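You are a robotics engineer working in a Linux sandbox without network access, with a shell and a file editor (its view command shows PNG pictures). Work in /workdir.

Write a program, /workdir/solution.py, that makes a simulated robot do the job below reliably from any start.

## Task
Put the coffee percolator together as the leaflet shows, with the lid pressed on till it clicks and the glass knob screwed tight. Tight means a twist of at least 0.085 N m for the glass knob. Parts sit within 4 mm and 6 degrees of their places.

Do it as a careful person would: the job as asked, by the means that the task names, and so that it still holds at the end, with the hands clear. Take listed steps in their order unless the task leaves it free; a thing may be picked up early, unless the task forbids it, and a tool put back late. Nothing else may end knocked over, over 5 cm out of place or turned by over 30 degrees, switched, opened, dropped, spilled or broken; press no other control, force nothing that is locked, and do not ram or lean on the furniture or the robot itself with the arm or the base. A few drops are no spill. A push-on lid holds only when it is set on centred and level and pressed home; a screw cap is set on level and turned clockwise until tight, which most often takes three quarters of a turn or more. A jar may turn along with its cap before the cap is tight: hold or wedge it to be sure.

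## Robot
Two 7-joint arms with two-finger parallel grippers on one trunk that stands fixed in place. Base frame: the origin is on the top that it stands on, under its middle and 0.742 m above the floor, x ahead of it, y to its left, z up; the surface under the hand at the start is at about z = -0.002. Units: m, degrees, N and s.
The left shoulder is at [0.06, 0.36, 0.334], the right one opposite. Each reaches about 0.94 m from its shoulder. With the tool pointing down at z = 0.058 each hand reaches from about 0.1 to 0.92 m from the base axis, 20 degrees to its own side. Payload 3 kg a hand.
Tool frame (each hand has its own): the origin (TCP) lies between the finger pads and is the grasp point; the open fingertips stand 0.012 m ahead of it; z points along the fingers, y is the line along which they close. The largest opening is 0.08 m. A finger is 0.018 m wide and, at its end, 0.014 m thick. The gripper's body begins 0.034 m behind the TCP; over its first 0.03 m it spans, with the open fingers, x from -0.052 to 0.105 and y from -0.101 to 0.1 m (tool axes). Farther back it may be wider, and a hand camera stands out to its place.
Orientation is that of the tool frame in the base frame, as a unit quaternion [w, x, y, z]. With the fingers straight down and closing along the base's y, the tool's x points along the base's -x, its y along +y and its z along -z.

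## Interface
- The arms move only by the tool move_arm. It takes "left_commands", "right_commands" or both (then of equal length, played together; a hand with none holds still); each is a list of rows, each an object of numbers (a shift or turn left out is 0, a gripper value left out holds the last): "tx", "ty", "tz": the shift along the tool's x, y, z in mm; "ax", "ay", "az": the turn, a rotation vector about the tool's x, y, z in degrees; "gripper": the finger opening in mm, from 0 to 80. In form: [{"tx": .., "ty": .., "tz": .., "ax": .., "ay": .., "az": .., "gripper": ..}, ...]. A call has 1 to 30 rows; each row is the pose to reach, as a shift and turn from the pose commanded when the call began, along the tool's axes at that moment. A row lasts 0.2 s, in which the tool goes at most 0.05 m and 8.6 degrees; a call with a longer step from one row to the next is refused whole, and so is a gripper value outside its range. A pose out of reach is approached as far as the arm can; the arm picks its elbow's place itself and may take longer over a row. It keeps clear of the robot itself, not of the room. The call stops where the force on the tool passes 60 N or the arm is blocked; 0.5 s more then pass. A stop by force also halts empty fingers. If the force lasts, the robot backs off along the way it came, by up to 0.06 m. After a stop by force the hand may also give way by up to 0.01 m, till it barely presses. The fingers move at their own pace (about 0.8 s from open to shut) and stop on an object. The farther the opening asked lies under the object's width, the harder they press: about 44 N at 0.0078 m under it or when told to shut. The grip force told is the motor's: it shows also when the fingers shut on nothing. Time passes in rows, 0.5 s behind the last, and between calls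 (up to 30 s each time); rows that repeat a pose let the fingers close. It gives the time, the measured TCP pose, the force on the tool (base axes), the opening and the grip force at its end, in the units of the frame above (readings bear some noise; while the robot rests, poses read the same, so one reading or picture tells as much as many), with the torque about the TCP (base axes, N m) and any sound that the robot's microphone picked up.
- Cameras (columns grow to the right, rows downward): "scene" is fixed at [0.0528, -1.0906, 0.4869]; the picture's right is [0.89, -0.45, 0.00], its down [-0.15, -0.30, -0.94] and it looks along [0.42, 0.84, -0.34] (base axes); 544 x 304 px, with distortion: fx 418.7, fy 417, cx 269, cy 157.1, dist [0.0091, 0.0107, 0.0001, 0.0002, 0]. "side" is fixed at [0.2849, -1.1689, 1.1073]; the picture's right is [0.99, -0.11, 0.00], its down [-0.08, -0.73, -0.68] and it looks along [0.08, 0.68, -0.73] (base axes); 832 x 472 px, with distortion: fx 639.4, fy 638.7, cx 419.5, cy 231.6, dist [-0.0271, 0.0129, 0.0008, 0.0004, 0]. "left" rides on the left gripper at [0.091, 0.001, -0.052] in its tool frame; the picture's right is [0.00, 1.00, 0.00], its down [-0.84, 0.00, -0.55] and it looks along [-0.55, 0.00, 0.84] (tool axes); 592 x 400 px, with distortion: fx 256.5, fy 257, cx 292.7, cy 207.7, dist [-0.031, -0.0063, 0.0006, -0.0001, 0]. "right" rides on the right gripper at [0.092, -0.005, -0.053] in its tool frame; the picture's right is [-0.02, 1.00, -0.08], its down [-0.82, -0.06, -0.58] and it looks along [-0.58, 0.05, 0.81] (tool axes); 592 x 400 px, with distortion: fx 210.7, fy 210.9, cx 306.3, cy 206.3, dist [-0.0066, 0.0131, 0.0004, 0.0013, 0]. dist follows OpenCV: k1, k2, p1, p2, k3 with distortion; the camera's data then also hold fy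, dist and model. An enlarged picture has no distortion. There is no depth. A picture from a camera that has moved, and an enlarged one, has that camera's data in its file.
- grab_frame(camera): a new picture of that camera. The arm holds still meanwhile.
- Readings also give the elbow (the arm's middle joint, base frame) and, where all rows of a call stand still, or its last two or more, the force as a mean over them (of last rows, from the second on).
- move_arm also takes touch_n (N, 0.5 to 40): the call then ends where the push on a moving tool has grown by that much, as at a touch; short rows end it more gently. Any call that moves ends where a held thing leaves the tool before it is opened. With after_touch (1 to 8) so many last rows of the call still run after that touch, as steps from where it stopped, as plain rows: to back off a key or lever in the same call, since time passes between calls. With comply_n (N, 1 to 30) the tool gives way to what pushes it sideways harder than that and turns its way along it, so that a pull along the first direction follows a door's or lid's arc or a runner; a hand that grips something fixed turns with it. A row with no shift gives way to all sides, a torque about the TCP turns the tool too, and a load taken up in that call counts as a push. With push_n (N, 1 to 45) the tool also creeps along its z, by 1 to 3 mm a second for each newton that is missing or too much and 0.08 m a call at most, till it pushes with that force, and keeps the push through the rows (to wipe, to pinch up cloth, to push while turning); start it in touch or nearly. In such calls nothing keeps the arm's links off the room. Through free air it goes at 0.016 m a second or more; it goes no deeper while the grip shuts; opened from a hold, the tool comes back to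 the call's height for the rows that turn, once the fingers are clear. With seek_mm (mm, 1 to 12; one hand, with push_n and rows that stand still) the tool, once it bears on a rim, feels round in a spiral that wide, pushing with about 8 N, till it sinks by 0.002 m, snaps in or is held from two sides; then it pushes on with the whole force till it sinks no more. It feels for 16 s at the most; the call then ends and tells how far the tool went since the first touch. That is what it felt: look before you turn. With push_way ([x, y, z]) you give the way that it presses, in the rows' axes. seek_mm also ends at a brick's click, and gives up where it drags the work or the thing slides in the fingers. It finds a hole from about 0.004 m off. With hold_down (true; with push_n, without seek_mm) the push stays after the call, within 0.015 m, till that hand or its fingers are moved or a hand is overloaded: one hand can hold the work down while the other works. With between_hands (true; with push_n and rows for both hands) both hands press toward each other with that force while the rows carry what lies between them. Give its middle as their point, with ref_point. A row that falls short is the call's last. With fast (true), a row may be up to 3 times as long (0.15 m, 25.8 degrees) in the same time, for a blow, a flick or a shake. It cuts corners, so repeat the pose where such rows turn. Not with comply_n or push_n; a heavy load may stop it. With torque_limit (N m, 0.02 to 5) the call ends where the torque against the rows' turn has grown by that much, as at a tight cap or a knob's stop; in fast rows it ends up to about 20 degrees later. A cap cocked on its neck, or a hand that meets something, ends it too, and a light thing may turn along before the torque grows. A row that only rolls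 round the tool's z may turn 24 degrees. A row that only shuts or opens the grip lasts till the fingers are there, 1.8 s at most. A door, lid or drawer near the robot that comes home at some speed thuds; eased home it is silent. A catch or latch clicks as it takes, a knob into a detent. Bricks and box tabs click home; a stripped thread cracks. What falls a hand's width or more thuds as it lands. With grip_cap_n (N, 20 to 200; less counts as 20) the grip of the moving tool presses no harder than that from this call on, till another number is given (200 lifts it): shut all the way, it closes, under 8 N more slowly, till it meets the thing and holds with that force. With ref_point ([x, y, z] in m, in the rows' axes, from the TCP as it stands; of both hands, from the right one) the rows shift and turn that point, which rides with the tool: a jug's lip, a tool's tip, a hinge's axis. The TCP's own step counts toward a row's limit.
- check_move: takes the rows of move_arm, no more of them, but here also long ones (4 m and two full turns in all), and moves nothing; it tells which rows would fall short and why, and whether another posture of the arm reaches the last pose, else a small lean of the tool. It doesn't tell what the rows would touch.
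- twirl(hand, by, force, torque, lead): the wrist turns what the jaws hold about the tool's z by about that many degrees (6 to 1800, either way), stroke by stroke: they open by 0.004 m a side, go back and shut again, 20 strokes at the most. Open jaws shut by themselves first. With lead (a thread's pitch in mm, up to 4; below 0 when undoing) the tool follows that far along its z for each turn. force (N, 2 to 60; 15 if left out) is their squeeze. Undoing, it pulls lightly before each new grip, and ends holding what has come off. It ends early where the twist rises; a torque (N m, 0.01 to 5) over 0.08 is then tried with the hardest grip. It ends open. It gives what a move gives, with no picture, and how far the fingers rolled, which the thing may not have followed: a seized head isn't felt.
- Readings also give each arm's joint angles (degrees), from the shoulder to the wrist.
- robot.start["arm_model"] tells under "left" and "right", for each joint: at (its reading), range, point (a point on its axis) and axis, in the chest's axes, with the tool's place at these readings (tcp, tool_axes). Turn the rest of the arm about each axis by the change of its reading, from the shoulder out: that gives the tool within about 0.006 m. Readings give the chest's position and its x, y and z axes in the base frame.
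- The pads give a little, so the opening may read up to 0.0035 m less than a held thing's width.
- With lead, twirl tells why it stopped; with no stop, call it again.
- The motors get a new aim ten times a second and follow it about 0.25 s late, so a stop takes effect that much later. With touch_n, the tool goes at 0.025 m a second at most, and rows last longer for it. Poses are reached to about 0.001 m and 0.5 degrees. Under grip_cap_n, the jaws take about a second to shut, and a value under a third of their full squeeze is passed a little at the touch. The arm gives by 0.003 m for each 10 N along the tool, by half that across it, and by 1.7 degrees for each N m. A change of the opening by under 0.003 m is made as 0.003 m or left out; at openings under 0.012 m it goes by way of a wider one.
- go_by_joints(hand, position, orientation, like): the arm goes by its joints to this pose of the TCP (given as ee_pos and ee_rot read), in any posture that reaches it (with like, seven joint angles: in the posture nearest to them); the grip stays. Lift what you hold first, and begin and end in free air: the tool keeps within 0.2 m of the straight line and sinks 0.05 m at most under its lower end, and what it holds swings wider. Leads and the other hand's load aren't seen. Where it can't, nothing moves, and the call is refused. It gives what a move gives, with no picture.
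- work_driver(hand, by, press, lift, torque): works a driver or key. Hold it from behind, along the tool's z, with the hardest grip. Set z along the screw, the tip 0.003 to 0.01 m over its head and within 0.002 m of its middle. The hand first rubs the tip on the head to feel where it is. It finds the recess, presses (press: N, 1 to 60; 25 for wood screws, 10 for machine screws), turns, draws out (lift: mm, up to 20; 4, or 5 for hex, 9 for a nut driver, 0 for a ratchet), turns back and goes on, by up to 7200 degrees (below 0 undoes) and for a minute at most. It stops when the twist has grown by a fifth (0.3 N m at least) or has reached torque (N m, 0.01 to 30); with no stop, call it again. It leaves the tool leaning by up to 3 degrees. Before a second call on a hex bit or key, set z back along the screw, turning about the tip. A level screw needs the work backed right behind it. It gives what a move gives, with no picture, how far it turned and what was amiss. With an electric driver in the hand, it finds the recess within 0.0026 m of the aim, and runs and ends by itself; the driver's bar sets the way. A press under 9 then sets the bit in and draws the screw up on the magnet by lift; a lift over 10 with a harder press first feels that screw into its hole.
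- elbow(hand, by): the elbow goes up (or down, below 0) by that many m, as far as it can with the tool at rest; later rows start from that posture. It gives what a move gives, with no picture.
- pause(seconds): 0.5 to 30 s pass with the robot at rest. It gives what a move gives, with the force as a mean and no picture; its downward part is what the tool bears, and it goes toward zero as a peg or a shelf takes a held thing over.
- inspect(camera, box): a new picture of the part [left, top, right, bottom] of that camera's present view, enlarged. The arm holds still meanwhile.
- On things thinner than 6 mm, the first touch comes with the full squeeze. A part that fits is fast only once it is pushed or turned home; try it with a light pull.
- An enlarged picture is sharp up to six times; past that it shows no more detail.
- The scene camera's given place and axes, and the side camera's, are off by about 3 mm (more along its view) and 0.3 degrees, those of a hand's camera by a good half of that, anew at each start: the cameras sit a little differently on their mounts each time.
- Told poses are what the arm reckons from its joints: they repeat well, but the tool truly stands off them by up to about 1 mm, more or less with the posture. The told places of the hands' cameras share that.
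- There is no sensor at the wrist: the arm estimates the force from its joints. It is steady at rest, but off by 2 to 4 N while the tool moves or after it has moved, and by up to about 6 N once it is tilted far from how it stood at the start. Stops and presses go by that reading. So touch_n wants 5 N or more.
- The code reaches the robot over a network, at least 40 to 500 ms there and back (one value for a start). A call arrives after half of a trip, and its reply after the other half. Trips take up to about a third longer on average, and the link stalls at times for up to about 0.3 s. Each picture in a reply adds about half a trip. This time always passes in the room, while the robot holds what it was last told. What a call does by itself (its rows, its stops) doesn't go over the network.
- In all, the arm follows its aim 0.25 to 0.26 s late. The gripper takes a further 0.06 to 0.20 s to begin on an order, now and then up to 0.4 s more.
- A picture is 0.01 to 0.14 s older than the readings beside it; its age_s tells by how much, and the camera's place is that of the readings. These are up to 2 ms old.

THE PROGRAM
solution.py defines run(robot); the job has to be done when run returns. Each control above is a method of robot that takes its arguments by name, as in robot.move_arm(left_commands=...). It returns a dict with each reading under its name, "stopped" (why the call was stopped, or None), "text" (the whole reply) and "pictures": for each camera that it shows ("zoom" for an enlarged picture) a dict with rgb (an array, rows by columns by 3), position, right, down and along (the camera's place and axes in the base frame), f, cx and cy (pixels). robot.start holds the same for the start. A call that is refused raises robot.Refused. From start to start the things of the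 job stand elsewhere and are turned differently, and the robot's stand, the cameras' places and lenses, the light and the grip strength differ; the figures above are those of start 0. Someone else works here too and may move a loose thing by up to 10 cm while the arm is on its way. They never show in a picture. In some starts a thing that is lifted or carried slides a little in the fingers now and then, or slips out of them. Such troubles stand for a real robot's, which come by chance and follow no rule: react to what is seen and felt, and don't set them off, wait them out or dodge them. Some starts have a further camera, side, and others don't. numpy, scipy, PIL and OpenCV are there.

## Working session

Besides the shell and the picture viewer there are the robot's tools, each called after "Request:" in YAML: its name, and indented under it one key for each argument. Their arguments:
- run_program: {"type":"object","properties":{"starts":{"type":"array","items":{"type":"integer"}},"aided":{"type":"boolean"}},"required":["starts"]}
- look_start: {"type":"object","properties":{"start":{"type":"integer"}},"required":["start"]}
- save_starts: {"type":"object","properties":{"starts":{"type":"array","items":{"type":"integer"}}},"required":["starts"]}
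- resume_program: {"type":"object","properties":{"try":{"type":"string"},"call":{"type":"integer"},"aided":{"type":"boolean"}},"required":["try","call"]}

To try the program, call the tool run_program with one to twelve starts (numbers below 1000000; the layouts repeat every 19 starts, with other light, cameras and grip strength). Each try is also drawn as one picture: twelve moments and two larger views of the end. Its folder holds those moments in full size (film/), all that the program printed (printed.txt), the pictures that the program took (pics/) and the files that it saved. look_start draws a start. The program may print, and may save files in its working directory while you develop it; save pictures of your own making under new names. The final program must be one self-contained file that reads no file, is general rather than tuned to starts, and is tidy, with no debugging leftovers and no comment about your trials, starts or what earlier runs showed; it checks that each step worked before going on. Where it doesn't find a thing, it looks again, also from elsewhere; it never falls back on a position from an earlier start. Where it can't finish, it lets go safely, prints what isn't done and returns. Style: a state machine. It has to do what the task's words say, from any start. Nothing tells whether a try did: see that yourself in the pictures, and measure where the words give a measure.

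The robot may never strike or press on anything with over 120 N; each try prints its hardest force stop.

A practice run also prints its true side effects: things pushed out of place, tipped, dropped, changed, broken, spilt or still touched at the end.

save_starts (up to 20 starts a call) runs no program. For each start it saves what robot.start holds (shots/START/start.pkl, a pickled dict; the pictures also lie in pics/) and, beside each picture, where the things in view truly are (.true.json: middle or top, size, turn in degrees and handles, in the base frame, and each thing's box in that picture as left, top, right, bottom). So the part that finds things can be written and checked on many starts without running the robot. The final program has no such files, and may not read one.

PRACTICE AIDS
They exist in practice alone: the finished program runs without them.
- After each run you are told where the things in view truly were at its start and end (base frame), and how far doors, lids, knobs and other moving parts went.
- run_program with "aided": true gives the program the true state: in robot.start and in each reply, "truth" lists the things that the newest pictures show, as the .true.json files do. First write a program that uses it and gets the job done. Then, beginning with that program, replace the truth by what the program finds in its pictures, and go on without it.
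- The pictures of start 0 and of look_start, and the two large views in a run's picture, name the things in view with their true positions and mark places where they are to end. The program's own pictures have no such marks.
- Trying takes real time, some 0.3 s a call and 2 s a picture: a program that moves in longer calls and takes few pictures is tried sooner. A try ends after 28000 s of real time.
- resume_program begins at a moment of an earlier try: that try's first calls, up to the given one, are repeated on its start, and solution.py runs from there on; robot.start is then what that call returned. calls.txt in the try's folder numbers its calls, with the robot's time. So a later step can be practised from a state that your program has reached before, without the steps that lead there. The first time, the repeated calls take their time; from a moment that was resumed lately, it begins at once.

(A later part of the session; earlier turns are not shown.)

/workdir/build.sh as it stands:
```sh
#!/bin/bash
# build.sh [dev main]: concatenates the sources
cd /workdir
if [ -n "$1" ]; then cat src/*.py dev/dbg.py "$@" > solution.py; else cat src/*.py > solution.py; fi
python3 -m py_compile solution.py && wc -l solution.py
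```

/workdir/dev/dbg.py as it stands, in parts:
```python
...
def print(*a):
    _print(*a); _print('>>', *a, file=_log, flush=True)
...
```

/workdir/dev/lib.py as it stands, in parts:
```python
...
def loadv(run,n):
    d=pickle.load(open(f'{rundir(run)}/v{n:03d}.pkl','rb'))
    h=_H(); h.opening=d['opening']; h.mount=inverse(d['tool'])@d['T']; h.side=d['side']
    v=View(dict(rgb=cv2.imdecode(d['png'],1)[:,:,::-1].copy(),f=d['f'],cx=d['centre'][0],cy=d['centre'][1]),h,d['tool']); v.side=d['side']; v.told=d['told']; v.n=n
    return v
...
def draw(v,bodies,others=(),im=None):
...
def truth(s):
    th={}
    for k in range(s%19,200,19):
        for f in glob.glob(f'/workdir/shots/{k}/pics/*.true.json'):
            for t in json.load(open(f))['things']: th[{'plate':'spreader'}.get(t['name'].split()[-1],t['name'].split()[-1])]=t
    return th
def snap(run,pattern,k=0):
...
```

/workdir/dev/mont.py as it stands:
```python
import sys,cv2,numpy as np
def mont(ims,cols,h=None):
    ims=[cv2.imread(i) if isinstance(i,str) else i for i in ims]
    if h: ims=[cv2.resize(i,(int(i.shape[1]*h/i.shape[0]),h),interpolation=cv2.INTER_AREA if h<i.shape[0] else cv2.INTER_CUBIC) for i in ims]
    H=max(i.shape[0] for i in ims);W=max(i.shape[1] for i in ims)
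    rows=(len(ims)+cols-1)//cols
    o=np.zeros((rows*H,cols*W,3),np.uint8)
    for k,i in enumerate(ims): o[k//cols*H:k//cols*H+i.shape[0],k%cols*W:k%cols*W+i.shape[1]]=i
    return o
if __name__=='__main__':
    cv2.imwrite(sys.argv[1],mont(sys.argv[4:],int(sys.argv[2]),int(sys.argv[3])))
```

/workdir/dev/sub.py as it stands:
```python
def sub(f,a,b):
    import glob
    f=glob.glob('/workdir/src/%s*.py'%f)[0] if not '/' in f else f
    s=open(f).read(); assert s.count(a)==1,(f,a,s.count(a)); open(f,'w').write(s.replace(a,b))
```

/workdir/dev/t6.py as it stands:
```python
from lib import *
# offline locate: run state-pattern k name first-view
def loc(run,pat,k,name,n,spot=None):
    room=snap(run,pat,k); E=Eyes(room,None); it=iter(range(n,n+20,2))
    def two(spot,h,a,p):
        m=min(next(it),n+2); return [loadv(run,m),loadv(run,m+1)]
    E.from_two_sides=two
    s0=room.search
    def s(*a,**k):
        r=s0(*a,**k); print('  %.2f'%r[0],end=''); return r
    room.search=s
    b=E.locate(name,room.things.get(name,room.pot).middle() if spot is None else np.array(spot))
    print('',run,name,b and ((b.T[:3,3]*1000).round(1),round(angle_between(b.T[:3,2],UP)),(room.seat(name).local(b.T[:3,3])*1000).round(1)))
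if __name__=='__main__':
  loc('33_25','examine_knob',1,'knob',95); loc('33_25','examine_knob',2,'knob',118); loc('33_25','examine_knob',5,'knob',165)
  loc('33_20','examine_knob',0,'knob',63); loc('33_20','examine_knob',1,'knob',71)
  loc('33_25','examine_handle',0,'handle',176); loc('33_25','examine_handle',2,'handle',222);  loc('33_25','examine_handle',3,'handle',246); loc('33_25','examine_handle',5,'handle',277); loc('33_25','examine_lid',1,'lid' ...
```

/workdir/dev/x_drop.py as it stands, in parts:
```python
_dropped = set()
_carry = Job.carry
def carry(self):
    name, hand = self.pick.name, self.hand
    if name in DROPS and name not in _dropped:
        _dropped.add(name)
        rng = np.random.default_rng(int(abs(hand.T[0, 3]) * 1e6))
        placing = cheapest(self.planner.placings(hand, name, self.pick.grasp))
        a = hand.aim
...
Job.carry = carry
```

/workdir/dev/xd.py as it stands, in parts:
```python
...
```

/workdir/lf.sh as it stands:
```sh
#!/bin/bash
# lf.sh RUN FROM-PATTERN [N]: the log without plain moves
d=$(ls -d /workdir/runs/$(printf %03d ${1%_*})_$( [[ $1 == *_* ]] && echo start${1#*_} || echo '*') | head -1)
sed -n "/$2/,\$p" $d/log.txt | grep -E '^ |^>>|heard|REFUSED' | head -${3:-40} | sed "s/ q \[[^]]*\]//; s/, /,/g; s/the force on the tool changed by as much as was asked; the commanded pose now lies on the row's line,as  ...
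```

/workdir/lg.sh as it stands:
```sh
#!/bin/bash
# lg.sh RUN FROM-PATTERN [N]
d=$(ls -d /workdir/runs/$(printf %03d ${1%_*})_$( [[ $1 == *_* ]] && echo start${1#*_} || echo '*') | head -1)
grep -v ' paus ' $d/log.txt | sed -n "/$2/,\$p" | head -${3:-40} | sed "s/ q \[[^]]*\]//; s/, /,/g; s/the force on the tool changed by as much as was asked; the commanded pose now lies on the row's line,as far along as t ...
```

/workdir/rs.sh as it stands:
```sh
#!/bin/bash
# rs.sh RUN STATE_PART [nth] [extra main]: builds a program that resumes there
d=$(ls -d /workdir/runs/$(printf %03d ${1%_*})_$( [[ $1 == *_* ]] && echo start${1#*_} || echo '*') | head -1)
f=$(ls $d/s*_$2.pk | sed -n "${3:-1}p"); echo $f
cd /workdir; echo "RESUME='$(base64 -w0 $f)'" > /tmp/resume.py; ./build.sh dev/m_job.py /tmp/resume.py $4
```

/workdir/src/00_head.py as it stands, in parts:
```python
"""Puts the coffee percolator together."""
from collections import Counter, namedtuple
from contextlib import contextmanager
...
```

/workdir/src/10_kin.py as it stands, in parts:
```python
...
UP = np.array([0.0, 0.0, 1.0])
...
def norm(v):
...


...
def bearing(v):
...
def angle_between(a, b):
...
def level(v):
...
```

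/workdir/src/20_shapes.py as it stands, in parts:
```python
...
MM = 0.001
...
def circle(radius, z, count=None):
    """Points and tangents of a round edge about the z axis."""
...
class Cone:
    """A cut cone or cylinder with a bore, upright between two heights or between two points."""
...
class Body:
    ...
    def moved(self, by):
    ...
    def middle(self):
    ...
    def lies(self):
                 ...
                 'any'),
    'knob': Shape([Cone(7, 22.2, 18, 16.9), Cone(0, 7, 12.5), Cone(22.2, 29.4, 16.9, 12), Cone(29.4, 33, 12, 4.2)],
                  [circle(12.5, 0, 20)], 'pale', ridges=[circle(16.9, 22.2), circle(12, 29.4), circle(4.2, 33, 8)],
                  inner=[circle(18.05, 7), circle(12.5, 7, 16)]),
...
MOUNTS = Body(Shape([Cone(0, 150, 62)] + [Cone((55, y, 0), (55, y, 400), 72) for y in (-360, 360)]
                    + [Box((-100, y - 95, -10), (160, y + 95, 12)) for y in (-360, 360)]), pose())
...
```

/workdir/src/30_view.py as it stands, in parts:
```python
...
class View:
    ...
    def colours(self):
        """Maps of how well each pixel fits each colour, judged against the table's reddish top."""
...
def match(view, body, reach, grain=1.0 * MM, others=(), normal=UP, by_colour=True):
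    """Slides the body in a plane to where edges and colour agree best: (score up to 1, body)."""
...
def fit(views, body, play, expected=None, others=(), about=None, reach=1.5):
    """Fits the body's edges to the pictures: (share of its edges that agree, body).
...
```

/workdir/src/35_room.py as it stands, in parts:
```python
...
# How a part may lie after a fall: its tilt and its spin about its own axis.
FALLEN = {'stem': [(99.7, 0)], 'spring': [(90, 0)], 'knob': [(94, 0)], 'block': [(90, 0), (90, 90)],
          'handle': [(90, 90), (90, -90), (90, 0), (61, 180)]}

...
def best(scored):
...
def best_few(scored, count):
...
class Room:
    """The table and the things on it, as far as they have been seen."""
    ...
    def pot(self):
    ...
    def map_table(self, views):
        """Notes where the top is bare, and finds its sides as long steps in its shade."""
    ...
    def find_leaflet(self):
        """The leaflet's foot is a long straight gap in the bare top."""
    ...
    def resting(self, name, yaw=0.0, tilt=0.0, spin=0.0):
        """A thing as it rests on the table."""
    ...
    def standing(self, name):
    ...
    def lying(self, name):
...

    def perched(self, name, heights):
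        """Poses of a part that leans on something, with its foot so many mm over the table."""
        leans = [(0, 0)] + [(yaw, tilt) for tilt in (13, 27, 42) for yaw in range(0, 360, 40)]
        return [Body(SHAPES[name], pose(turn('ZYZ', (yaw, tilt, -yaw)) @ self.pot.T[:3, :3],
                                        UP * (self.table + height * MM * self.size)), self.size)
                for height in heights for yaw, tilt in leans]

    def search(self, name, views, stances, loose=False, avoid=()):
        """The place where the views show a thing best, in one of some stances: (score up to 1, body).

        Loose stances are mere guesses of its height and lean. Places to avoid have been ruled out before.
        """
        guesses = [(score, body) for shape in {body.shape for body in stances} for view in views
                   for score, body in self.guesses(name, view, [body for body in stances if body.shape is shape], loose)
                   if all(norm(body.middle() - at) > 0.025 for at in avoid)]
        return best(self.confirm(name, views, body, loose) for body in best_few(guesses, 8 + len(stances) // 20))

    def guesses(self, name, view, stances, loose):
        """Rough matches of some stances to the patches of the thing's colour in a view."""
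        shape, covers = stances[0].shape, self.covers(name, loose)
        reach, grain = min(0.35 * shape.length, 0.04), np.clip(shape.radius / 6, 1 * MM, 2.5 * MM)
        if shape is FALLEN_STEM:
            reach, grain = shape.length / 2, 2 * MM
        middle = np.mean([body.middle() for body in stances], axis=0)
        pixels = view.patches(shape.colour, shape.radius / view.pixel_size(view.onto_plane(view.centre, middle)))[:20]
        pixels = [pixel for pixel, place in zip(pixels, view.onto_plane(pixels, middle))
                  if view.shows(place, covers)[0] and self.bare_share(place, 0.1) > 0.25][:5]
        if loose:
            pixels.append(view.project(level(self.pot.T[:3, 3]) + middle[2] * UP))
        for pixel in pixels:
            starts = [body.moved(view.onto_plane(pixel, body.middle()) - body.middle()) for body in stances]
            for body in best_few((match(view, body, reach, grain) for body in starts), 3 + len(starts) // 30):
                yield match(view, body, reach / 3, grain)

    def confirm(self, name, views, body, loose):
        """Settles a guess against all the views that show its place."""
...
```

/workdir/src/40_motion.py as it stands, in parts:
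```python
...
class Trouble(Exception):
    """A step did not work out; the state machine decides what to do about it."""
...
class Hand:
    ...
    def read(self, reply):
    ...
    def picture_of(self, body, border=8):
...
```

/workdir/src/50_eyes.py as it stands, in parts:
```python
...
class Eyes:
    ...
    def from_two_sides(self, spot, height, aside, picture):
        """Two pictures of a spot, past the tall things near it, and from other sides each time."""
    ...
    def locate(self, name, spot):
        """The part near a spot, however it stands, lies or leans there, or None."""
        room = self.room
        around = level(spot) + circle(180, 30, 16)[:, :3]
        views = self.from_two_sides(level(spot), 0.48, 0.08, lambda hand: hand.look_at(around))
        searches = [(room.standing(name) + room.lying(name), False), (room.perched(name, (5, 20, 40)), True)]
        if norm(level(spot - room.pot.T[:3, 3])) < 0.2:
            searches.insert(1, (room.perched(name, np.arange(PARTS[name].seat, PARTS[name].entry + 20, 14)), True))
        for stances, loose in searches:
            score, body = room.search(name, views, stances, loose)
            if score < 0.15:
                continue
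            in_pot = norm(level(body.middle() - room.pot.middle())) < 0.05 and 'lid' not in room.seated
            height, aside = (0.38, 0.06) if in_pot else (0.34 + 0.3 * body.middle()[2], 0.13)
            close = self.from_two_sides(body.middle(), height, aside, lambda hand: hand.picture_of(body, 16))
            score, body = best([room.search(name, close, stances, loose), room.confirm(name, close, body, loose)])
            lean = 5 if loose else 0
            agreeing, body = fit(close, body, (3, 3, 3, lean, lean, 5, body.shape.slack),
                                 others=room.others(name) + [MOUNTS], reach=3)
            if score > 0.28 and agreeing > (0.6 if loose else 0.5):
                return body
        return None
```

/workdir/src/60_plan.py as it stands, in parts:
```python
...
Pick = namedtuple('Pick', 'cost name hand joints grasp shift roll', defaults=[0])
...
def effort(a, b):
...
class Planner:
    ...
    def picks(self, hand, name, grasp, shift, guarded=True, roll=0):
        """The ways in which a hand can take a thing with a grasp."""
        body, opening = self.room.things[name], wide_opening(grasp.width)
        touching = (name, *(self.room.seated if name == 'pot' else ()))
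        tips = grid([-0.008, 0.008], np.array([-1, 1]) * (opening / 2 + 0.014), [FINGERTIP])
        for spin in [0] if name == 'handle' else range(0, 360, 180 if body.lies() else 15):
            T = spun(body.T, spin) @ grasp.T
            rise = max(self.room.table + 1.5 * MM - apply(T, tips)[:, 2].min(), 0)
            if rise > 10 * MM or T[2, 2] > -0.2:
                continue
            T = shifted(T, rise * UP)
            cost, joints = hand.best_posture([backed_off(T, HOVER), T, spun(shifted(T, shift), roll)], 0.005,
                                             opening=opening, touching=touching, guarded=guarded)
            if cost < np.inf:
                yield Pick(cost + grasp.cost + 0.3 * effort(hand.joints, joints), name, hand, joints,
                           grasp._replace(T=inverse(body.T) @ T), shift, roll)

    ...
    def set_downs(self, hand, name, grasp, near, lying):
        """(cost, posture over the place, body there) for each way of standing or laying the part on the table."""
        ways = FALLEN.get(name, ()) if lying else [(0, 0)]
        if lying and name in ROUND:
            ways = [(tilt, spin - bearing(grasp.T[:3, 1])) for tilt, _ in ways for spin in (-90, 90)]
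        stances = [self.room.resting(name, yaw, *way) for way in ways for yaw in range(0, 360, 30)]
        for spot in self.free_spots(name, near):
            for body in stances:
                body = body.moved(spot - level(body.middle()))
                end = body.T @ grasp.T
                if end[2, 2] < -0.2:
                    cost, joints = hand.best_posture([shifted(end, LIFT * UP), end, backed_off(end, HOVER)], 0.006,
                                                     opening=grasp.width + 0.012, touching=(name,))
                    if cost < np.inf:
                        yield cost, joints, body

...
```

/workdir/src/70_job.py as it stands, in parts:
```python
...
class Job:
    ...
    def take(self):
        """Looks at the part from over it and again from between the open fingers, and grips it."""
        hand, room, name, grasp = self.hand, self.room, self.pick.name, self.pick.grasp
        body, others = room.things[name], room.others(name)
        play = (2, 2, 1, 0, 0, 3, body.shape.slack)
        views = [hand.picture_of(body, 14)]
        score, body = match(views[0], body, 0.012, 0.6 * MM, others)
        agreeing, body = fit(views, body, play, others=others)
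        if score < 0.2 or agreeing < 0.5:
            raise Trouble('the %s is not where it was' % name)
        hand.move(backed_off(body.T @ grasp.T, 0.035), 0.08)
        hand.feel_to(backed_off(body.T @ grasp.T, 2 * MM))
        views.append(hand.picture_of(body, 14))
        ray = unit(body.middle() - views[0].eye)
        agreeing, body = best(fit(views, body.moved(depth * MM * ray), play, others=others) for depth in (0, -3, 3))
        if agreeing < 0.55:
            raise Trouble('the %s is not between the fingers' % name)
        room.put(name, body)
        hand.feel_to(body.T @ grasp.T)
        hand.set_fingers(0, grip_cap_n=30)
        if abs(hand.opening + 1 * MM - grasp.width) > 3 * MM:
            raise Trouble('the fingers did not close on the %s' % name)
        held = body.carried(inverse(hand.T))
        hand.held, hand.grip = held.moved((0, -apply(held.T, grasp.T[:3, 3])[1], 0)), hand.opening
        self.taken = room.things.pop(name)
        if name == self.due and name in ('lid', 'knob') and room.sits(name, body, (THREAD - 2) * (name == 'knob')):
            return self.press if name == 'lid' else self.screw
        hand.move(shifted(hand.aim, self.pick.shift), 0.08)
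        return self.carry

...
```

View /workdir/pics/a.png

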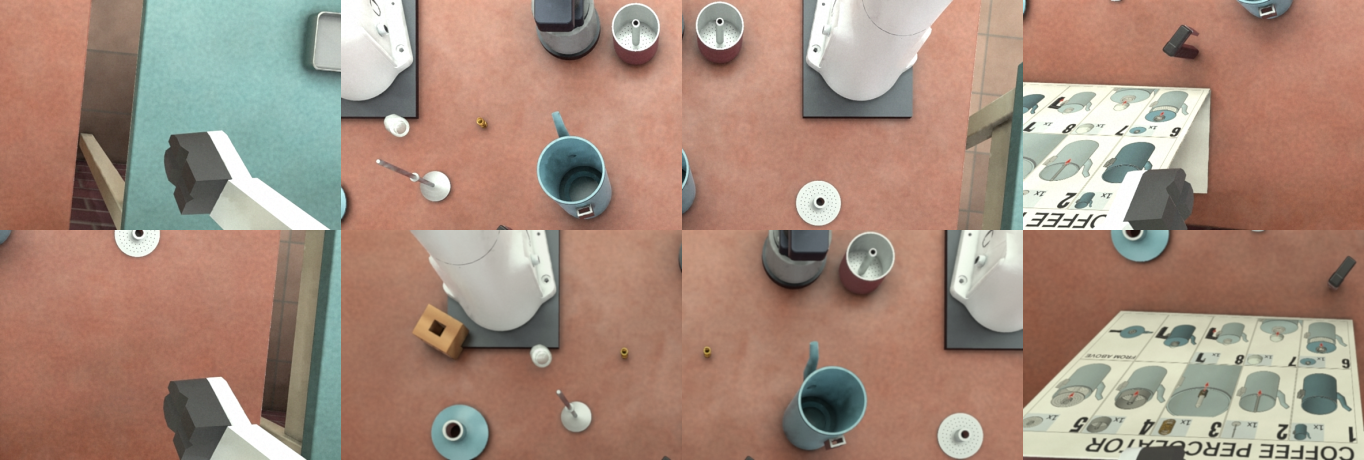

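```bash
cd /workdir/dev; cat > e1.py <<'EOF'
from sub import sub
sub('35', """        _, body = fit(views, body, (8, 8, 8, 8, 8, 10, 0) if loose else (8, 8, 0, 0, 0, 10, 0), others=others, reach=4)
""", """        play = (8, 8, 8, 8, 8, 10, 0) if loose else (8, 8, 0, 0, 0, 10, 5 * (name == 'pot'))
        _, body = fit(views, body, play, others=others, reach=4)
""")
sub('35', "45 if name == 'pot' else 15)", "15)")
sub('70', """        if score < 0.3:
            raise Trouble('the pot is not to be seen')""", """        if score < 0.15:
            raise Trouble('the pot is not to be seen')""")
EOF
python3 e1.py; cat > t10.py <<'EOF'
from lib import *
import os
seen=set()
for d in sorted(glob.glob('../runs/0*'))[::-1]:
    run='%d_%s'%(int(d[8:11]),d.split('start')[1]); st=int(d.split('start')[1])
    if st in seen or not os.path.exists(d+'/v002.pkl') or not os.path.exists(d+'/v018.pkl'): continue
    seen.add(st); V=[loadv(run,n) for n in range(2,19) if n!=10]; room=Room(); room.map_table(V); room.find_leaflet(); t=time.time()
    s,b=room.search('pot',V,room.standing('pot')); t=time.time()-t; f,c=room.search('pot',V,room.standing('pot'),avoid=list(b.middle()+circle(25,0,6)[:,:3])+[b.middle()])
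    print(run,'%.2f/%.2f'%(s,f),'off %.0f'%(norm(level(b.middle()-truth(st)['pot']['centre']))*1000),'%.3f t%.0f'%(b.size,t),end='; ',flush=True)
EOF
timeout 570 python3 t10.py
```

```text
37_8 0.74/0.05 off 15 0.952 t7; 37_4 0.67/0.11 off 14 0.929 t7; 37_2 0.57/0.04 off 17 0.980 t7; 37_13 0.53/0.03 off 17 0.980 t7; 35_7 0.68/0.04 off 17 0.976 t7; 35_18 0.60/0.12 off 19 0.972 t8; 33_25 0.56/0.07 off 15 0.960 t8; 33_20 0.57/0.10 off 15 0.954 t10; 33_11 0.71/0.06 off 17 0.968 t7; 28_6 0.46/0.16 off 19 0.955 t7; 28_16 0.61/0.07 off 15 0.960 t7; 28_12 0.65/0.05 off 17 0.949 t8; 28_10 0.57/0.10 off 15 0.971 t8; 24_5 0.62/0.03 off 15 0.964 t7; 24_3 0.58/0.11 off 18 0.981 t7; 11_9 0.47/0.08 off 17 0.923 t10; 11_17 0.53/0.03 off 15 0.947 t13; 11_15 0.72/0.00 off 16 0.953 t9; 8_0 0.60/0.04 off 17 0.935 t2; 6_1 0.45/0.32 off 18 0.960 t11; 
```

```bash
cd /workdir; W=120 ./lf.sh 37_8 "DROP lid" 200 | grep -E "locate [a-z]* [(N]|DROP|take|>>" | head -32; ./lg.sh 37_8 "DROP knob" 16 | cut -c1-220
```

```text
 DROP lid [348. -256. 193.] [-4. 86. 50.]
>> lid: test drop
 locate lid (([315.,-268., -6.]),0) true ([0.316,-0.268,0.007],93.0,0)
 take lid v91 ag 0.99 at [315.9 -268.2 -8.7] d [0.2 0. 0.5] yaw -3.2 s 0.962
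 take lid v92 ag 0.97 at [315.9 -268.1 -8.7] d [0. 0.1 -0.] yaw -3.2 s 0.962
 take lid v92 ag 0.97 at [316. -268.1 -8.6] d [-0.8 0.3 -2.8] yaw -3.2 s 0.962
 take lid v92 ag 0.97 at [315.9 -268.1 -8.8] d [0.9 -0.1 2.7] yaw -3.2 s 0.963
 take knob v97 ag 0.97 at [211.7 -445.3 -8.7] d [-0.1 0.2 0.2] yaw 0.6 s 0.965
 take knob v98 ag 0.99 at [211.6 -445.3 -7.9] d [-0.1 0.1 0.8] yaw 0.6 s 0.961
 take knob v98 ag 0.99 at [211.6 -445.2 -7.7] d [0.1 -0.3 -1.9] yaw 0.6 s 0.959
 DROP knob [213. -441. 138.] [25. 61. 50.]
>> knob: test drop
>> the right hand did not arrive: out of reach
>> the right hand did not arrive: out of reach
>> the right hand did not arrive: out of reach
>> the right hand did not arrive: out of reach
 locate knob (([220.,-457., 5.]),0) true ([0.222,-0.455,0.008],147.0,157)
 take knob v104 ag 0.44 at [224.2 -457.2 -8.1] d [-0.4 -0. 0.5] yaw 1.6 s 0.977
>> knob: the knob is not where it was
 locate knob (([222.,-454., 13.]),19) true ([0.221,-0.454,0.008],147.0,157)
 take knob v112 ag 0.48 at [225.4 -455.2 -0.9] d [-0.4 1.1 -0.5] yaw -87.0 s 0.945
>> knob: the knob is not where it was
 locate knob (([219.,-453., 4.]),0) true ([0.22,-0.451,0.008],147.0,157)
 take knob v135 ag 0.47 at [217.3 -445.2 -9.2] d [-0.4 -1.4 0.6] yaw -0.8 s 0.979
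>> knob: the knob is not where it was
 locate knob (([220.,-451., 11.]),19) true ([0.22,-0.45,0.008],147.0,157)
 take knob v143 ag 0.52 at [223.6 -449.3 -2.6] d [-0.3 1.1 -0.3] tilt 0.3 yaw -86.2 s 0.947
 take knob v144 ag 0.50 at [223.5 -448.2 -3.4] d [-0.1 1.1 -0.8] tilt 0.4 yaw -85.0 s 0.953
>> knob: the knob is not between the fingers
 locate knob (([218.,-451., 5.]),0) true ([0.219,-0.449,0.008],147.0,157)
 take knob v150 ag 0.42 at [219. -443.5 -8.4] d [0.8 -1.4 0.6] yaw -0.7 s 0.982
>> knob: the knob is not where it was
 DROP knob [ 213. -441. 138.] [25. 61. 50.]
410 move r t 590.1 [0.2133,-0.4413,0.1377] F [-0.6,-1.1,-0.4] Mz -0.11 op 0.0 0.0 
>> knob: test drop
== recover knob call 410
411 move r t 590.9 [0.2133,-0.4413,0.1377] F [-0.6,-1.1,-0.4] Mz -0.13 op 0.0 0.1 ["right hand out of reach,approached as far as the arm can: row 1 (row 1: the arm would meet the robot's body; short by 0.009 m and 0.0 de
412 move r t 592.5 [0.2128,-0.4411,0.1376] F [-0.3,-0.7,0.4] Mz -0.16 op 0.0801 0.1 
== examine knob call 412
413 go_by_joints right REFUSED it found no way there; nothing moved
414 move r t 593.3 [0.2128,-0.4411,0.1376] F [-0.3,-0.7,0.4] Mz -0.15 op 0.0801 0.0 ["right hand out of reach,approached as far as the arm can: row 1 (row 1: the arm would meet the robot's body; short by 0.02 m and 0.0 d
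415 move r t 594.1 [0.2128,-0.4411,0.1376] F [-0.3,-0.7,0.4] Mz -0.16 op 0.0801 0.0 ["right hand out of reach,approached as far as the arm can: row 1 (row 1: the arm would meet the robot's body; short by 0.02 m and 0.0 d
>> the right hand did not arrive: out of reach
416 go_by_joints right REFUSED it found no way there; nothing moved
417 move r t 594.9 [0.2128,-0.4411,0.1376] F [-0.3,-0.7,0.4] Mz -0.16 op 0.0801 0.1 ["right hand out of reach,approached as far as the arm can: row 1 (row 1: the arm would meet the robot's body; short by 0.02 m and 0.0 d
418 move r t 595.7 [0.2128,-0.4411,0.1376] F [-0.2,-0.8,0.4] Mz -0.15 op 0.0801 0.1 ["right hand out of reach,approached as far as the arm can: row 1 (row 1: the arm would meet the robot's body; short by 0.02 m and 0.0 d
>> the right hand did not arrive: out of reach
419 go_by_joints right REFUSED it found no way there; nothing moved
```

```bash
cd /workdir/dev; cat > e1.py <<'EOF'
from sub import sub
sub('70', "        if score < 0.15:\n            raise Trouble('the pot", "        if score < 0.22:\n            raise Trouble('the pot")
sub('35', "'knob': [(94, 0)], 'block': [(90, 0), (90, 90)],\n          'handle'", "'knob': [(94, 0), (124, 0), (157, 0)],\n          'block': [(90, 0), (90, 90)], 'handle'")
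sub('35', '''    def perched(self, name, heights):''', '''    def propped(self, name):
        """Poses of a long part that lies with one end on something."""
        ways = [(tilt + by, spin) for tilt, spin in FALLEN[name][:2] for by in (15, -12, -25, -38)]
        yaws = range(0, 360, 6 if name == 'stem' else 12)
        return [self.resting(name, yaw, *way).moved(3 * MM * UP) for way in ways for yaw in yaws]

    def perched(self, name, heights):''')
s=open('../src/50_eyes.py').read()
a=s.index("        for stances, loose in searches:")
s=s[:a]+'''        if name in ('stem', 'handle'):
            searches.append((room.propped(name), True))
        found, close = [], None
        for stances, loose in searches:
            score, body = room.search(name, views, stances, loose)
            if score < 0.15:
                continue
            if not close or norm(body.middle() - spot) > 0.012:
                spot = body.middle()
                in_pot = norm(level(spot - room.pot.middle())) < 0.05 and 'lid' not in room.seated
                height, aside = (0.38, 0.06) if in_pot else (0.34 + 0.3 * spot[2], 0.13)
                close = self.from_two_sides(spot, height, aside, lambda hand: hand.picture_of(body, 16))
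            score, body = best([room.search(name, close, stances, loose), room.confirm(name, close, body, loose)])
            lean = 5 if loose else 0
            agreeing, body = fit(close, body, (3, 3, 3, lean, lean, 5, body.shape.slack),
                                 others=room.others(name) + [MOUNTS], reach=3)
            if score > 0.28 and agreeing > (0.6 if loose else 0.5):
                found.append((score * agreeing * (0.8 if loose else 1), body))
                if agreeing > 0.8:
                    break
        return best(found)[1]

'''
open('../src/50_eyes.py','w').write(s)
sub('60', "range(0, 360, 180 if body.lies() else 15)", "range(0, 360, 15)")
sub('60', "if rise > 10 * MM or T[2, 2] > -0.2:", "if rise > 10 * MM or T[2, 2] > -0.2 or body.lies() and abs(T[2, 1]) > 0.45:")
sub('60', "yield Pick(cost + grasp.cost + 0.3 * effort(hand.joints, joints), name, hand, joints,", "yield Pick(cost + grasp.cost + 0.3 * effort(hand.joints, joints) + 6 * abs(T[2, 1]), name, hand, joints,")
sub('60', "for tilt, _ in ways for spin in (-90, 90)]", "for tilt, _ in ways[:1] for spin in (-90, 90)]")
sub('70', "play = (2, 2, 1, 0, 0, 3, body.shape.slack)", "lean = 0 if body.T[2, 2] > 0.9999 else 2\n        play = (2, 2, 1, lean, lean, 3, body.shape.slack)")
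EOF
python3 e1.py; ../lf.sh 37_13 DROP 8; ../lf.sh 37_8 "DROP knob" 12 | tail -6; cat > t7.py <<'EOF'
from lib import *
ims=[]
for run,name,ns in (('37_13','stem',(24,25)),('37_8','knob',(100,101)),('37_8','knob',(102,103)),('36_7','knob',(108,109))):
    room=snap(run,'examine_'+name,0); views=[loadv(run,n) for n in ns]
    t=time.time(); s,b=room.search(name,views,room.propped(name),True) if name=='stem' else room.search(name,views,room.standing(name)+room.lying(name))
    print(run,ns,'%.2f'%s,b.middle(),angle_between(b.T[:3,2],UP),time.time()-t)
    for v in views: ims.append(draw(v,[b],room.others(name)))
cv2.imwrite('../pics/a.png',mont(ims,4,300))
EOF
python3 t7.py
```

```text
 DROP stem [289. 207. 302.] [55. -100. 50.]
>> stem: test drop
 see_pot pot v23 ag 1.00 at [333.4 18.2 -1.3] d [0.1 0.1 0.3] yaw -98.2 s 0.966
 search stem v24..25 73 score 0.18 (([348.,335., 13.]),'tilt 100 yaw 32') cpu 5
 search stem v26..27 73 score 0.21 (([344.,329., 13.]),'tilt 100 yaw 28') cpu 3
 locate fallen v27 ag 0.56 at [277.2 293.1 27.] d [-0.1 -0.1 1.4] tilt 0.1 yaw -151.7 s 0.963
 search stem v24..25 56 score 0.12 (([342.,329., 22.]),'tilt 27 yaw -104') cpu 2
 search stem v24..25 84 score 0.15 (([340.,331., 39.]),'tilt 13 yaw -90') cpu 3
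419 go_by_joints right REFUSED it found no way there; nothing moved
>> the right hand did not arrive: out of reach
422 go_by_joints right REFUSED it found no way there; nothing moved
>> the right hand did not arrive: out of reach
 see_pot closed v99 ag 1.00 at [245.6 -126.9 -8.] d [-0.1 0. 0.] yaw -87.3 s 0.960
 search knob v100..101 37 score 0.55 (([221.,-459., 5.]),'tilt 0 yaw 1') cpu 2
37_13 (24, 25) 0.33 [0.3424 0.3225 0.056 ] 65.13916933561408 11.768869400024414
37_8 (100, 101) 0.62 [ 0.2215 -0.4555  0.0089] 157.0 3.199087381362915
37_8 (102, 103) 0.60 [ 0.2218 -0.455   0.0089] 157.0 2.979616165161133
36_7 (108, 109) 0.23 [ 0.2618 -0.3924  0.0126] 0.0 3.280475616455078
```

View /workdir/pics/a.png

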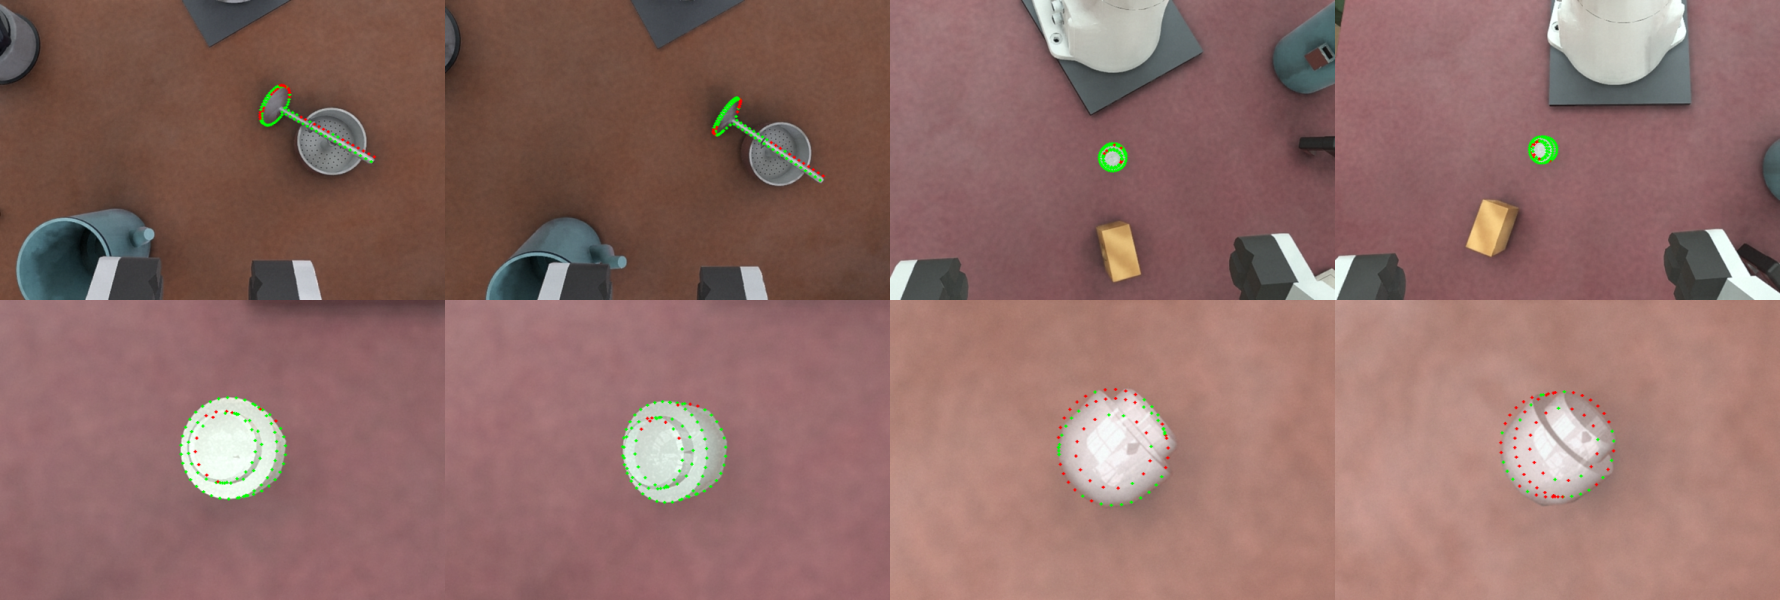

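```bash
cd /workdir/dev; cat > t8.py <<'EOF'
from lib import *
ims=[]
run='36_7';name='knob'
room=snap(run,'examine_'+name,0)
for ns in ((106,107),(108,109)):
    views=[loadv(run,n) for n in ns]
    b=room.resting(name,-76,94); b=b.moved(level(np.array((.264,-.391,0))-b.middle()))
    s,b=room.confirm(name,views,b,False); print('%.2f'%s,b.middle(),bearing(b.T[:3,2]),[round(match(v,b,0.003,0.0015,by_colour=c)[0],2) for v in views for c in (1,0)],fit(views,b,(3,3,3,0,0,5,1),reach=3)[0])
    st=room.standing(name)+room.lying(name)
    print([(round(s,2),round(angle_between(x.T[:3,2],UP)),round(bearing(x.T[:3,2]))) for v in views for s,x in room.guesses(name,v,st,False) if s>0.25])
for v in views: ims+=[draw(v,[b]),np.repeat((v.colours['pale']*255).astype(np.uint8)[...,None],3,2)]
cv2.imwrite('../pics/a.png',mont([i[80:320,170:430] for i in ims],4,330))
EOF
python3 t8.py
```

```text
0.37 [ 0.2619 -0.3913  0.0153] -81.31805819097828 [0.54, 0.54, 0.47, 0.47] 0.8108108108108109
[(0.65, 0, 0), (0.63, 157, -60), (0.63, 157, -10), (0.62, 157, -20), (0.62, 157, -30), (0.62, 157, -90), (0.67, 157, -110), (0.65, 157, -90), (0.64, 157, -100), (0.64, 157, -130), (0.63, 157, -80), (0.64, 157, -120), (0.29, 94, 110), (0.3, 94, 120), (0.25, 94, 100)]
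0.33 [ 0.2636 -0.3915  0.0153] -78.5339946018267 [0.43, 0.43, 0.55, 0.55] 0.7236842105263158
[(0.67, 0, 0), (0.64, 157, -170), (0.64, 157, -160), (0.63, 157, -150), (0.63, 157, 180), (0.63, 157, -140), (0.55, 157, -90), (0.56, 0, 0), (0.55, 157, -150), (0.54, 124, -80), (0.54, 124, -90), (0.54, 157, 130)]
```

View /workdir/pics/a.png

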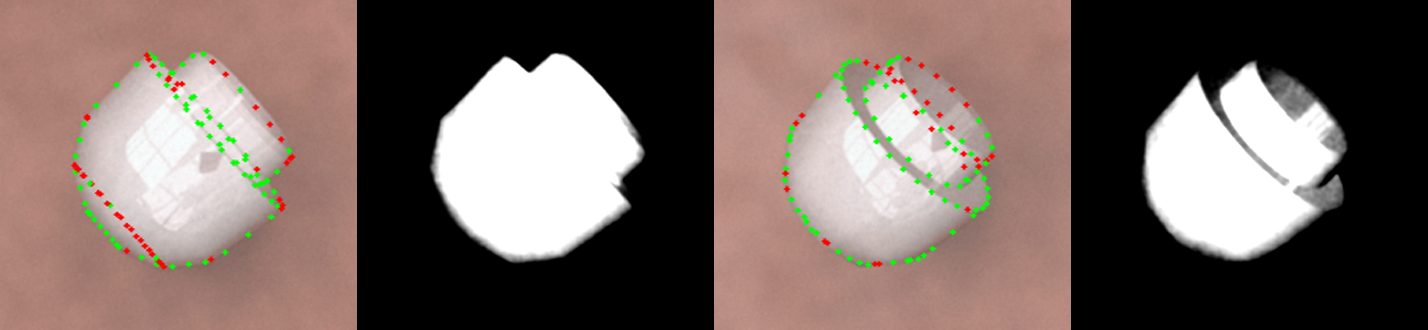

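```bash
cd /workdir/dev; cat > e1.py <<'EOF'
from sub import sub
s=open('../src/35_room.py').read()
a=s.index("        guesses = [(score, body) for shape"); b=s.index("    def guesses")
s=s[:a]+'''        tilts, found = defaultdict(list), []
        for body in stances:
            tilts[round(body.T[2, 2], 2)].append(body)
        for alike in tilts.values():
            guesses = [(score, body) for view in views for score, body in self.guesses(name, view, alike, loose)
                       if all(norm(body.middle() - at) > 0.025 for at in avoid)]
            found += best_few(guesses, 4 + len(views) // 4 + len(alike) // 20)
        return best(self.confirm(name, views, body, loose) for body in found)

'''+s[b:]
open('../src/35_room.py','w').write(s)
sub('00',"Counter, namedtuple","Counter, defaultdict, namedtuple")
sub('20',"""Cone(29.4, 33, 12, 4.2)],
""","""Cone(29.4, 33, 12, 4.2),
                   Cone(20, 30.5, 16.5, 9.5, outlined=False)],
""")
EOF
python3 e1.py; python3 t7.py; python3 t6.py; cd ..; echo 'DROPS = set(PARTS) - {"stem"}' > dev/drops.py;  cat dev/drops.py dev/x_drop.py > dev/xd.py; ./rs.sh 37_13 examine_stem 1 dev/xd.py
```

```text
37_13 (24, 25) 0.33 [0.3424 0.3225 0.0559] 65.15555908488666 12.768343448638916
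37_8 (100, 101) 0.61 [ 0.2214 -0.4555  0.0089] 157.0 4.46219801902771
37_8 (102, 103) 0.60 [ 0.2218 -0.455   0.0089] 157.0 4.369832754135132
36_7 (108, 109) 0.35 [ 0.2635 -0.3915  0.0153] 94.0 4.355185270309448
  0.14  0.58  0.53  0.10 33_25 knob (array([ 310.2, -149.2,  150.1]), 5, array([0.7, 1.8, 2.8]))
  0.00  0.33  0.10 33_25 knob None
  0.00  0.55  0.63  0.00 33_25 knob (array([ 310.5, -147.9,  150.2]), 2, array([-0.2, -0.8,  4. ]))
  0.00  0.50  0.52 33_20 knob (array([286.8, 213.3, 151.3]), 1, array([2.2, 1.9, 8.3]))
  0.00  0.51  0.66 33_20 knob (array([285.5, 214. , 144.8]), 1, array([0.3, 0.2, 1.2]))
  0.51  0.41 33_25 handle (array([ 142.6, -436.3,    3.2]), 61, array([-135.9,  342.2,  -18.7]))
  0.18  0.13  0.21  0.10  0.16  0.11 33_25 handle None
  0.32  0.18  0.31  0.12  0.11 33_25 handle None
  0.22  0.39  0.10  0.06  0.27  0.23 33_25 handle (array([ 161.5, -174.2,    4. ]), 90, array([ 12.3, 112.6, -17.4]))
  0.59  0.76  0.63  0.75 33_25 lid (array([ 388.4, -336.4,   -4.9]), 0, array([  -3.6,  210.3, -132. ]))
/workdir/runs/037_start13/s059_examine_stem.pk
2242 solution.py
```

Request:
resume_program:
  try: "037_start13"
  call: 59
  aided: true

```text
start 13: the program ran to its end; ended at 2006 s after 998 calls; force stops 1, the hardest at 60 N; side effects: perc block was pushed out of place; perc handle was dropped, not set down; perc lid was dropped, not set down; picture: runs/038_start13/film.png
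truly, at the start (base frame, m): percolator pot middle [0.335, 0.034, 0.066], turned -98.0 degrees; pump stem middle [0.233, 0.308, 0.069], turned 148.0 degrees; brass spring middle [0.213, -0.116, 0.007], turned -137.0 degrees; coffee basket middle [0.351, 0.327, 0.024], turned -54.0 degrees; spreader plate middle [0.5, 0.078, 0.006], turned -3.0 degrees; pot handle middle [0.168, -0.283, 0.048], turned 140.0 degrees; pot lid middle [0.413, -0.126, 0.014], turned 8.0 degrees; glass knob middle [0.273, -0.176, 0.015], turned 173.0 degrees; leaflet middle [0.609, -0.25, 0.131], turned -95.0 degrees
truly, at the end (base frame, m): percolator pot middle [0.344, 0.034, 0.066], turned -107.0 degrees; pump stem middle [0.339, 0.02, 0.073], turned 104.0 degrees; brass spring middle [0.34, 0.019, 0.073], turned -154.0 degrees; coffee basket middle [0.339, 0.02, 0.107], turned -80.0 degrees; spreader plate middle [0.339, 0.019, 0.129], turned -2.0 degrees; pot handle middle [0.318, -0.055, 0.074], turned -107.0 degrees; pot lid middle [0.339, 0.019, 0.143], turned -19.0 degrees; glass knob middle [0.339, 0.019, 0.168], turned -81.0 degrees
spring: test drop
basket: test drop
spreader: test drop
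spreader: it slipped out of the fingers
lid: test drop
knob: test drop
handle: it slipped out of the fingers
handle: the right hand did not arrive: out of reach
handle: the right hand did not arrive: stopped in row 1 (right hand): the force on the tool passed its limit at 60 N (the readings are from after the stop); the commanded pose is now the measured one
handle: the right hand did not arrive: out of reach
handle: the right hand did not arrive: out of reach
handle: test drop
handle: it slipped out of the fingers
handle: it does not seem to sit in its place
The percolator is put together.
```

```bash
cd /workdir; ./rs.sh 37_8 examine_knob 1
```

```text
/workdir/runs/037_start8/s412_examine_knob.pk
2220 solution.py
```

Request:
resume_program:
  try: "037_start8"
  call: 412
  aided: true

```text
start 8: the program ran to its end; ended at 1582 s after 530 calls; force stops 0; side effects: none; picture: runs/039_start8/film.png
truly, at the start (base frame, m): percolator pot middle [0.245, -0.109, 0.058], turned -87.0 degrees; pump stem middle [0.512, 0.081, 0.061], turned -43.0 degrees; brass spring middle [0.219, -0.283, 0.0], turned 172.0 degrees; coffee basket middle [0.266, 0.102, 0.016], turned -81.0 degrees; spreader plate middle [0.467, -0.006, -0.002], turned -20.0 degrees; pot handle middle [0.355, -0.226, 0.04], turned 81.0 degrees; pot lid middle [0.352, -0.342, 0.007], turned 93.0 degrees; glass knob middle [0.212, -0.445, 0.007], turned -104.0 degrees; handle block middle [0.321, -0.513, 0.025], turned 72.0 degrees; leaflet middle [0.577, -0.497, 0.128], turned -100.0 degrees
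truly, at the end (base frame, m): percolator pot middle [0.26, -0.218, 0.058], turned 120.0 degrees; pump stem middle [0.253, -0.205, 0.065], turned 124.0 degrees; brass spring middle [0.253, -0.205, 0.065], turned 11.0 degrees; coffee basket middle [0.253, -0.205, 0.099], turned 107.0 degrees; spreader plate middle [0.253, -0.205, 0.121], turned 159.0 degrees; pot handle middle [0.213, -0.138, 0.066], turned 120.0 degrees; pot lid middle [0.252, -0.205, 0.135], turned -5.0 degrees; glass knob middle [0.252, -0.205, 0.16], turned -144.0 degrees
the right hand did not arrive: out of reach
the right hand did not arrive: out of reach
the right hand did not arrive: out of reach
the right hand did not arrive: out of reach
knob: there is no way to take it
knob: there is no way to take it
it does not sit well in the fingers
The percolator is put together.
```

```bash
cd /workdir; grep "search block" runs/037_start13/log.txt runs/038_start13/log.txt | cut -d: -f2 | sed -n '1,2p;$p'; ./lg.sh 38_13 "approach handle" 62 | sed 's/right hand out of reach,approached as far as the arm can//; s/ Mz [-0-9.]*//'| cut -c1-170
```

```text
   search block v2..18 12 score 0.14 (array([ 298., -387.,   15.]), 'tilt 0 yaw 90') cpu 2
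   search block v2..18 72 score 0.55 (array([ 312., -388.,   27.]), 'tilt 90 yaw 48') cpu 5
   search block v217..232 72 score 0.65 (array([ 445., -411.,   27.]), 'tilt 90 yaw 149') cpu 4
== approach handle call 535
536 go_b l t 851.8 [0.325,0.5452,0.6121] F [-1.1,0.3,-0.5] op 0.0394 0.0 dq2.1 
537 move l t 852.9 [0.3252,0.5451,0.6121] F [-1.2,0.3,-0.5] op 0.0325 0.1 
538 move r t 854.0 [0.3252,-0.5457,0.6125] F [-1.4,0.1,-0.2] op 0.0329 0.2 
539 move l t 858.1 [0.3252,0.5451,0.612] F [-1.3,0.3,-0.5] op 0.0655 0.1 
540 go_b l t 860.7 [0.5818,0.1449,0.3573] F [-1.2,-0.8,-0.5] op 0.0655 0.1 dq2.8 
541 go_b l t 862.6 [0.1864,-0.2579,0.1338] F [-1.4,-0.2,-0.9] op 0.0655 0.1 dq1.7 
== take handle call 542
 fit take handle v113 ag 0.94 at [ 156.4 -273.7 -1.6] d [-0.2 -0.4 0. ] tilt 0.0 yaw 140.4 s 0.966
544 move l t 866.0 [0.1795,-0.2693,0.1118] F [-1.0,-0.6,1.5] op 0.0655 0.1 
545 move l t 868.1 [0.1692,-0.2827,0.0834] F [-0.9,0.6,0.3] op 0.0655 0.0 {'touch_n': 9} 
 fit take handle v114 ag 0.87 at [ 156.5 -273.3 -1.6] d [0.1 0.4 0. ] tilt 0.0 yaw 139.9 s 0.966
 fit take handle v114 ag 0.88 at [ 156.3 -273.5 -1.7] d [1.7 1.9 1.5] tilt 0.0 yaw 140.0 s 0.967
547 move l t 869.5 [0.1682,-0.2832,0.0813] F [-1.1,-0.1,1.0] op 0.0655 0.0 {'touch_n': 9} 
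548 move l t 871.3 [0.1682,-0.2832,0.0813] F [-1.1,-0.2,1.3] op 0.0514 30.3 {'grip_cap_n': 30} 
549 move l t 872.9 [0.189,-0.2636,0.13] F [-2.6,-1.6,0.0] op 0.0364 0.0 ['stopped in row 5 (left hand): the held thing left the tool; the commanded pose is now the measur
>> handle: it slipped out of the fingers
== recover handle call 549
550 move l t 874.5 [0.2075,-0.2399,0.1813] F [0.1,0.0,1.0] op 0.0 47.4 
551 move l t 876.2 [0.2081,-0.2404,0.1816] F [0.4,-0.2,0.7] op 0.08 0.0 
== examine handle call 551
552 go_b l t 878.4 [0.2998,-0.0017,0.3342] F [0.8,-1.0,-1.3] op 0.08 0.1 dq0.6 
 fit see_pot closed v115 ag 1.00 at [336.4 14.5 -0.9] d [-0. 0. -0.2] tilt 0.0 yaw -110.4 s 0.966
555 go_b l t 883.6 [0.3253,0.5454,0.6124] F [-0.1,-0.1,-1.6] op 0.08 0.1 dq1.9 
556 go_b r t 885.7 [0.295,-0.2993,0.3887] F [1.6,-0.4,0.0] op 0.0329 0.0 dq0.5 
559 go_b r t 888.6 [0.2196,-0.2028,0.3992] F [1.0,1.7,-0.2] op 0.0329 0.0 dq0.4 
 search handle v116..117 168 score 0.47 (array([ 185.,-289., 31.]),'tilt 61 yaw -47') cpu 8
562 go_b r t 900.1 [0.2779,-0.3782,0.2537] F [5.4,1.0,0.8] op 0.0329 0.1 dq0.4 
565 go_b r t 903.6 [0.2415,-0.193,0.2698] F [-0.9,-0.5,0.8] op 0.0329 0.0 dq0.9 
 search handle v118..119 168 score 0.55 (array([ 185.,-289., 31.]),'tilt 61 yaw -46') cpu 6
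 fit locate handle v119 ag 0.81 at [ 155.3 -258.5 8.7] d [ 0.3 -0.3 1.3] tilt 0.1 yaw 134.0 s 0.956
 locate handle (array([ 185.,-289., 32.]),61) true ([0.19,-0.294,0.018],134.0,61)
== approach handle call 567
568 move l t 914.5 [0.3252,0.5455,0.6124] F [0.6,1.1,-0.5] op 0.0333 0.0 
569 go_b r t 917.0 [0.325,-0.5461,0.6124] F [-1.4,-1.4,-0.4] op 0.0329 0.1 dq1.6 
570 move r t 917.9 [0.3252,-0.5459,0.6122] F [-0.9,-2.1,-0.9] op 0.0329 0.0 
571 move r t 920.8 [0.3252,-0.5459,0.6122] F [-0.9,-2.0,-0.9] op 0.0329 0.1 
572 go_b r t 923.2 [0.2457,-0.3523,0.0746] F [5.0,0.6,0.7] op 0.0329 0.1 dq6.2 
== take handle call 573
 fit take handle v120 ag 0.88 at [ 155.6 -258.5 7.7] d [-0.6 0.1 -1. ] tilt 0.5 yaw 133.5 s 0.962
575 move r t 925.9 [0.2368,-0.3415,0.06] F [2.9,-3.3,23.7] op 0.0329 0.1 
576 move r t 926.7 [0.2371,-0.3412,0.0595] F [4.9,-5.8,42.5] op 0.0329 0.1 
>> handle: the right hand did not arrive: out of reach
== recover handle call 576
577 move r t 928.2 [0.2629,-0.3704,0.0904] F [3.5,2.4,0.8] op 0.0329 0.0 
578 move r t 929.5 [0.2628,-0.3702,0.0902] F [3.4,2.3,0.6] op 0.0798 0.0 
== examine handle call 578
579 go_b r t 931.8 [0.3253,-0.5457,0.6128] F [-0.7,-0.7,-0.1] op 0.0798 0.0 dq1.9 
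580 go_b l t 934.4 [0.3764,0.0103,0.3342] F [-1.5,-0.2,1.4] op 0.0333 0.2 dq2.2 
 fit see_pot closed v121 ag 1.00 at [336.3 15.8 -1.1] d [-0.1 -0.1 -0.3] tilt 0.0 yaw -110.4 s 0.966
583 go_b l t 939.4 [0.3265,0.545,0.6122] F [-0.4,0.4,-1.2] op 0.0333 0.0 dq1.8 
584 go_b r t 941.3 [0.2673,-0.3482,0.3918] F [2.9,-1.2,1.8] op 0.0798 0.1 dq0.5 
587 go_b r t 944.5 [0.2426,-0.2101,0.3959] F [0.7,-2.4,0.0] op 0.0798 0.1 dq0.6 
 search handle v122..123 168 score 0.57 (array([ 184.,-289., 31.]),'tilt 61 yaw -46') cpu 8
590 go_b r t 955.7 [0.3115,-0.3585,0.2513] F [4.7,-0.2,1.2] op 0.0798 0.1 dq0.2 
593 go_b r t 959.3 [0.2007,-0.1873,0.2661] F [0.5,-0.8,-0.6] op 0.0798 0.1 dq1.1 
 search handle v124..125 168 score 0.48 (array([ 184.,-289., 31.]),'tilt 61 yaw -46') cpu 7
 fit locate handle v125 ag 0.60 at [ 155. -258.7 6.9] d [ 0.1 -0.3 -0.5] tilt 0.1 yaw 133.8 s 0.964
 search handle v122..123 84 score 0.24 (array([ 42.,-73., 66.]),'tilt 43 yaw -82') cpu 6
596 go_b r t 976.0 [0.0583,-0.066,0.2835] F [0.4,0.0,-0.6] op 0.0798 0.0 dq1.1 
599 go_b r t 979.1 [0.1742,-0.0681,0.2688] F [1.7,0.7,1.0] op 0.0798 0.1 dq1.6 
 search handle v126..127 84 score 0.07 (array([ 54.,-37., 84.]),'tilt 27 yaw -85') cpu 2
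```

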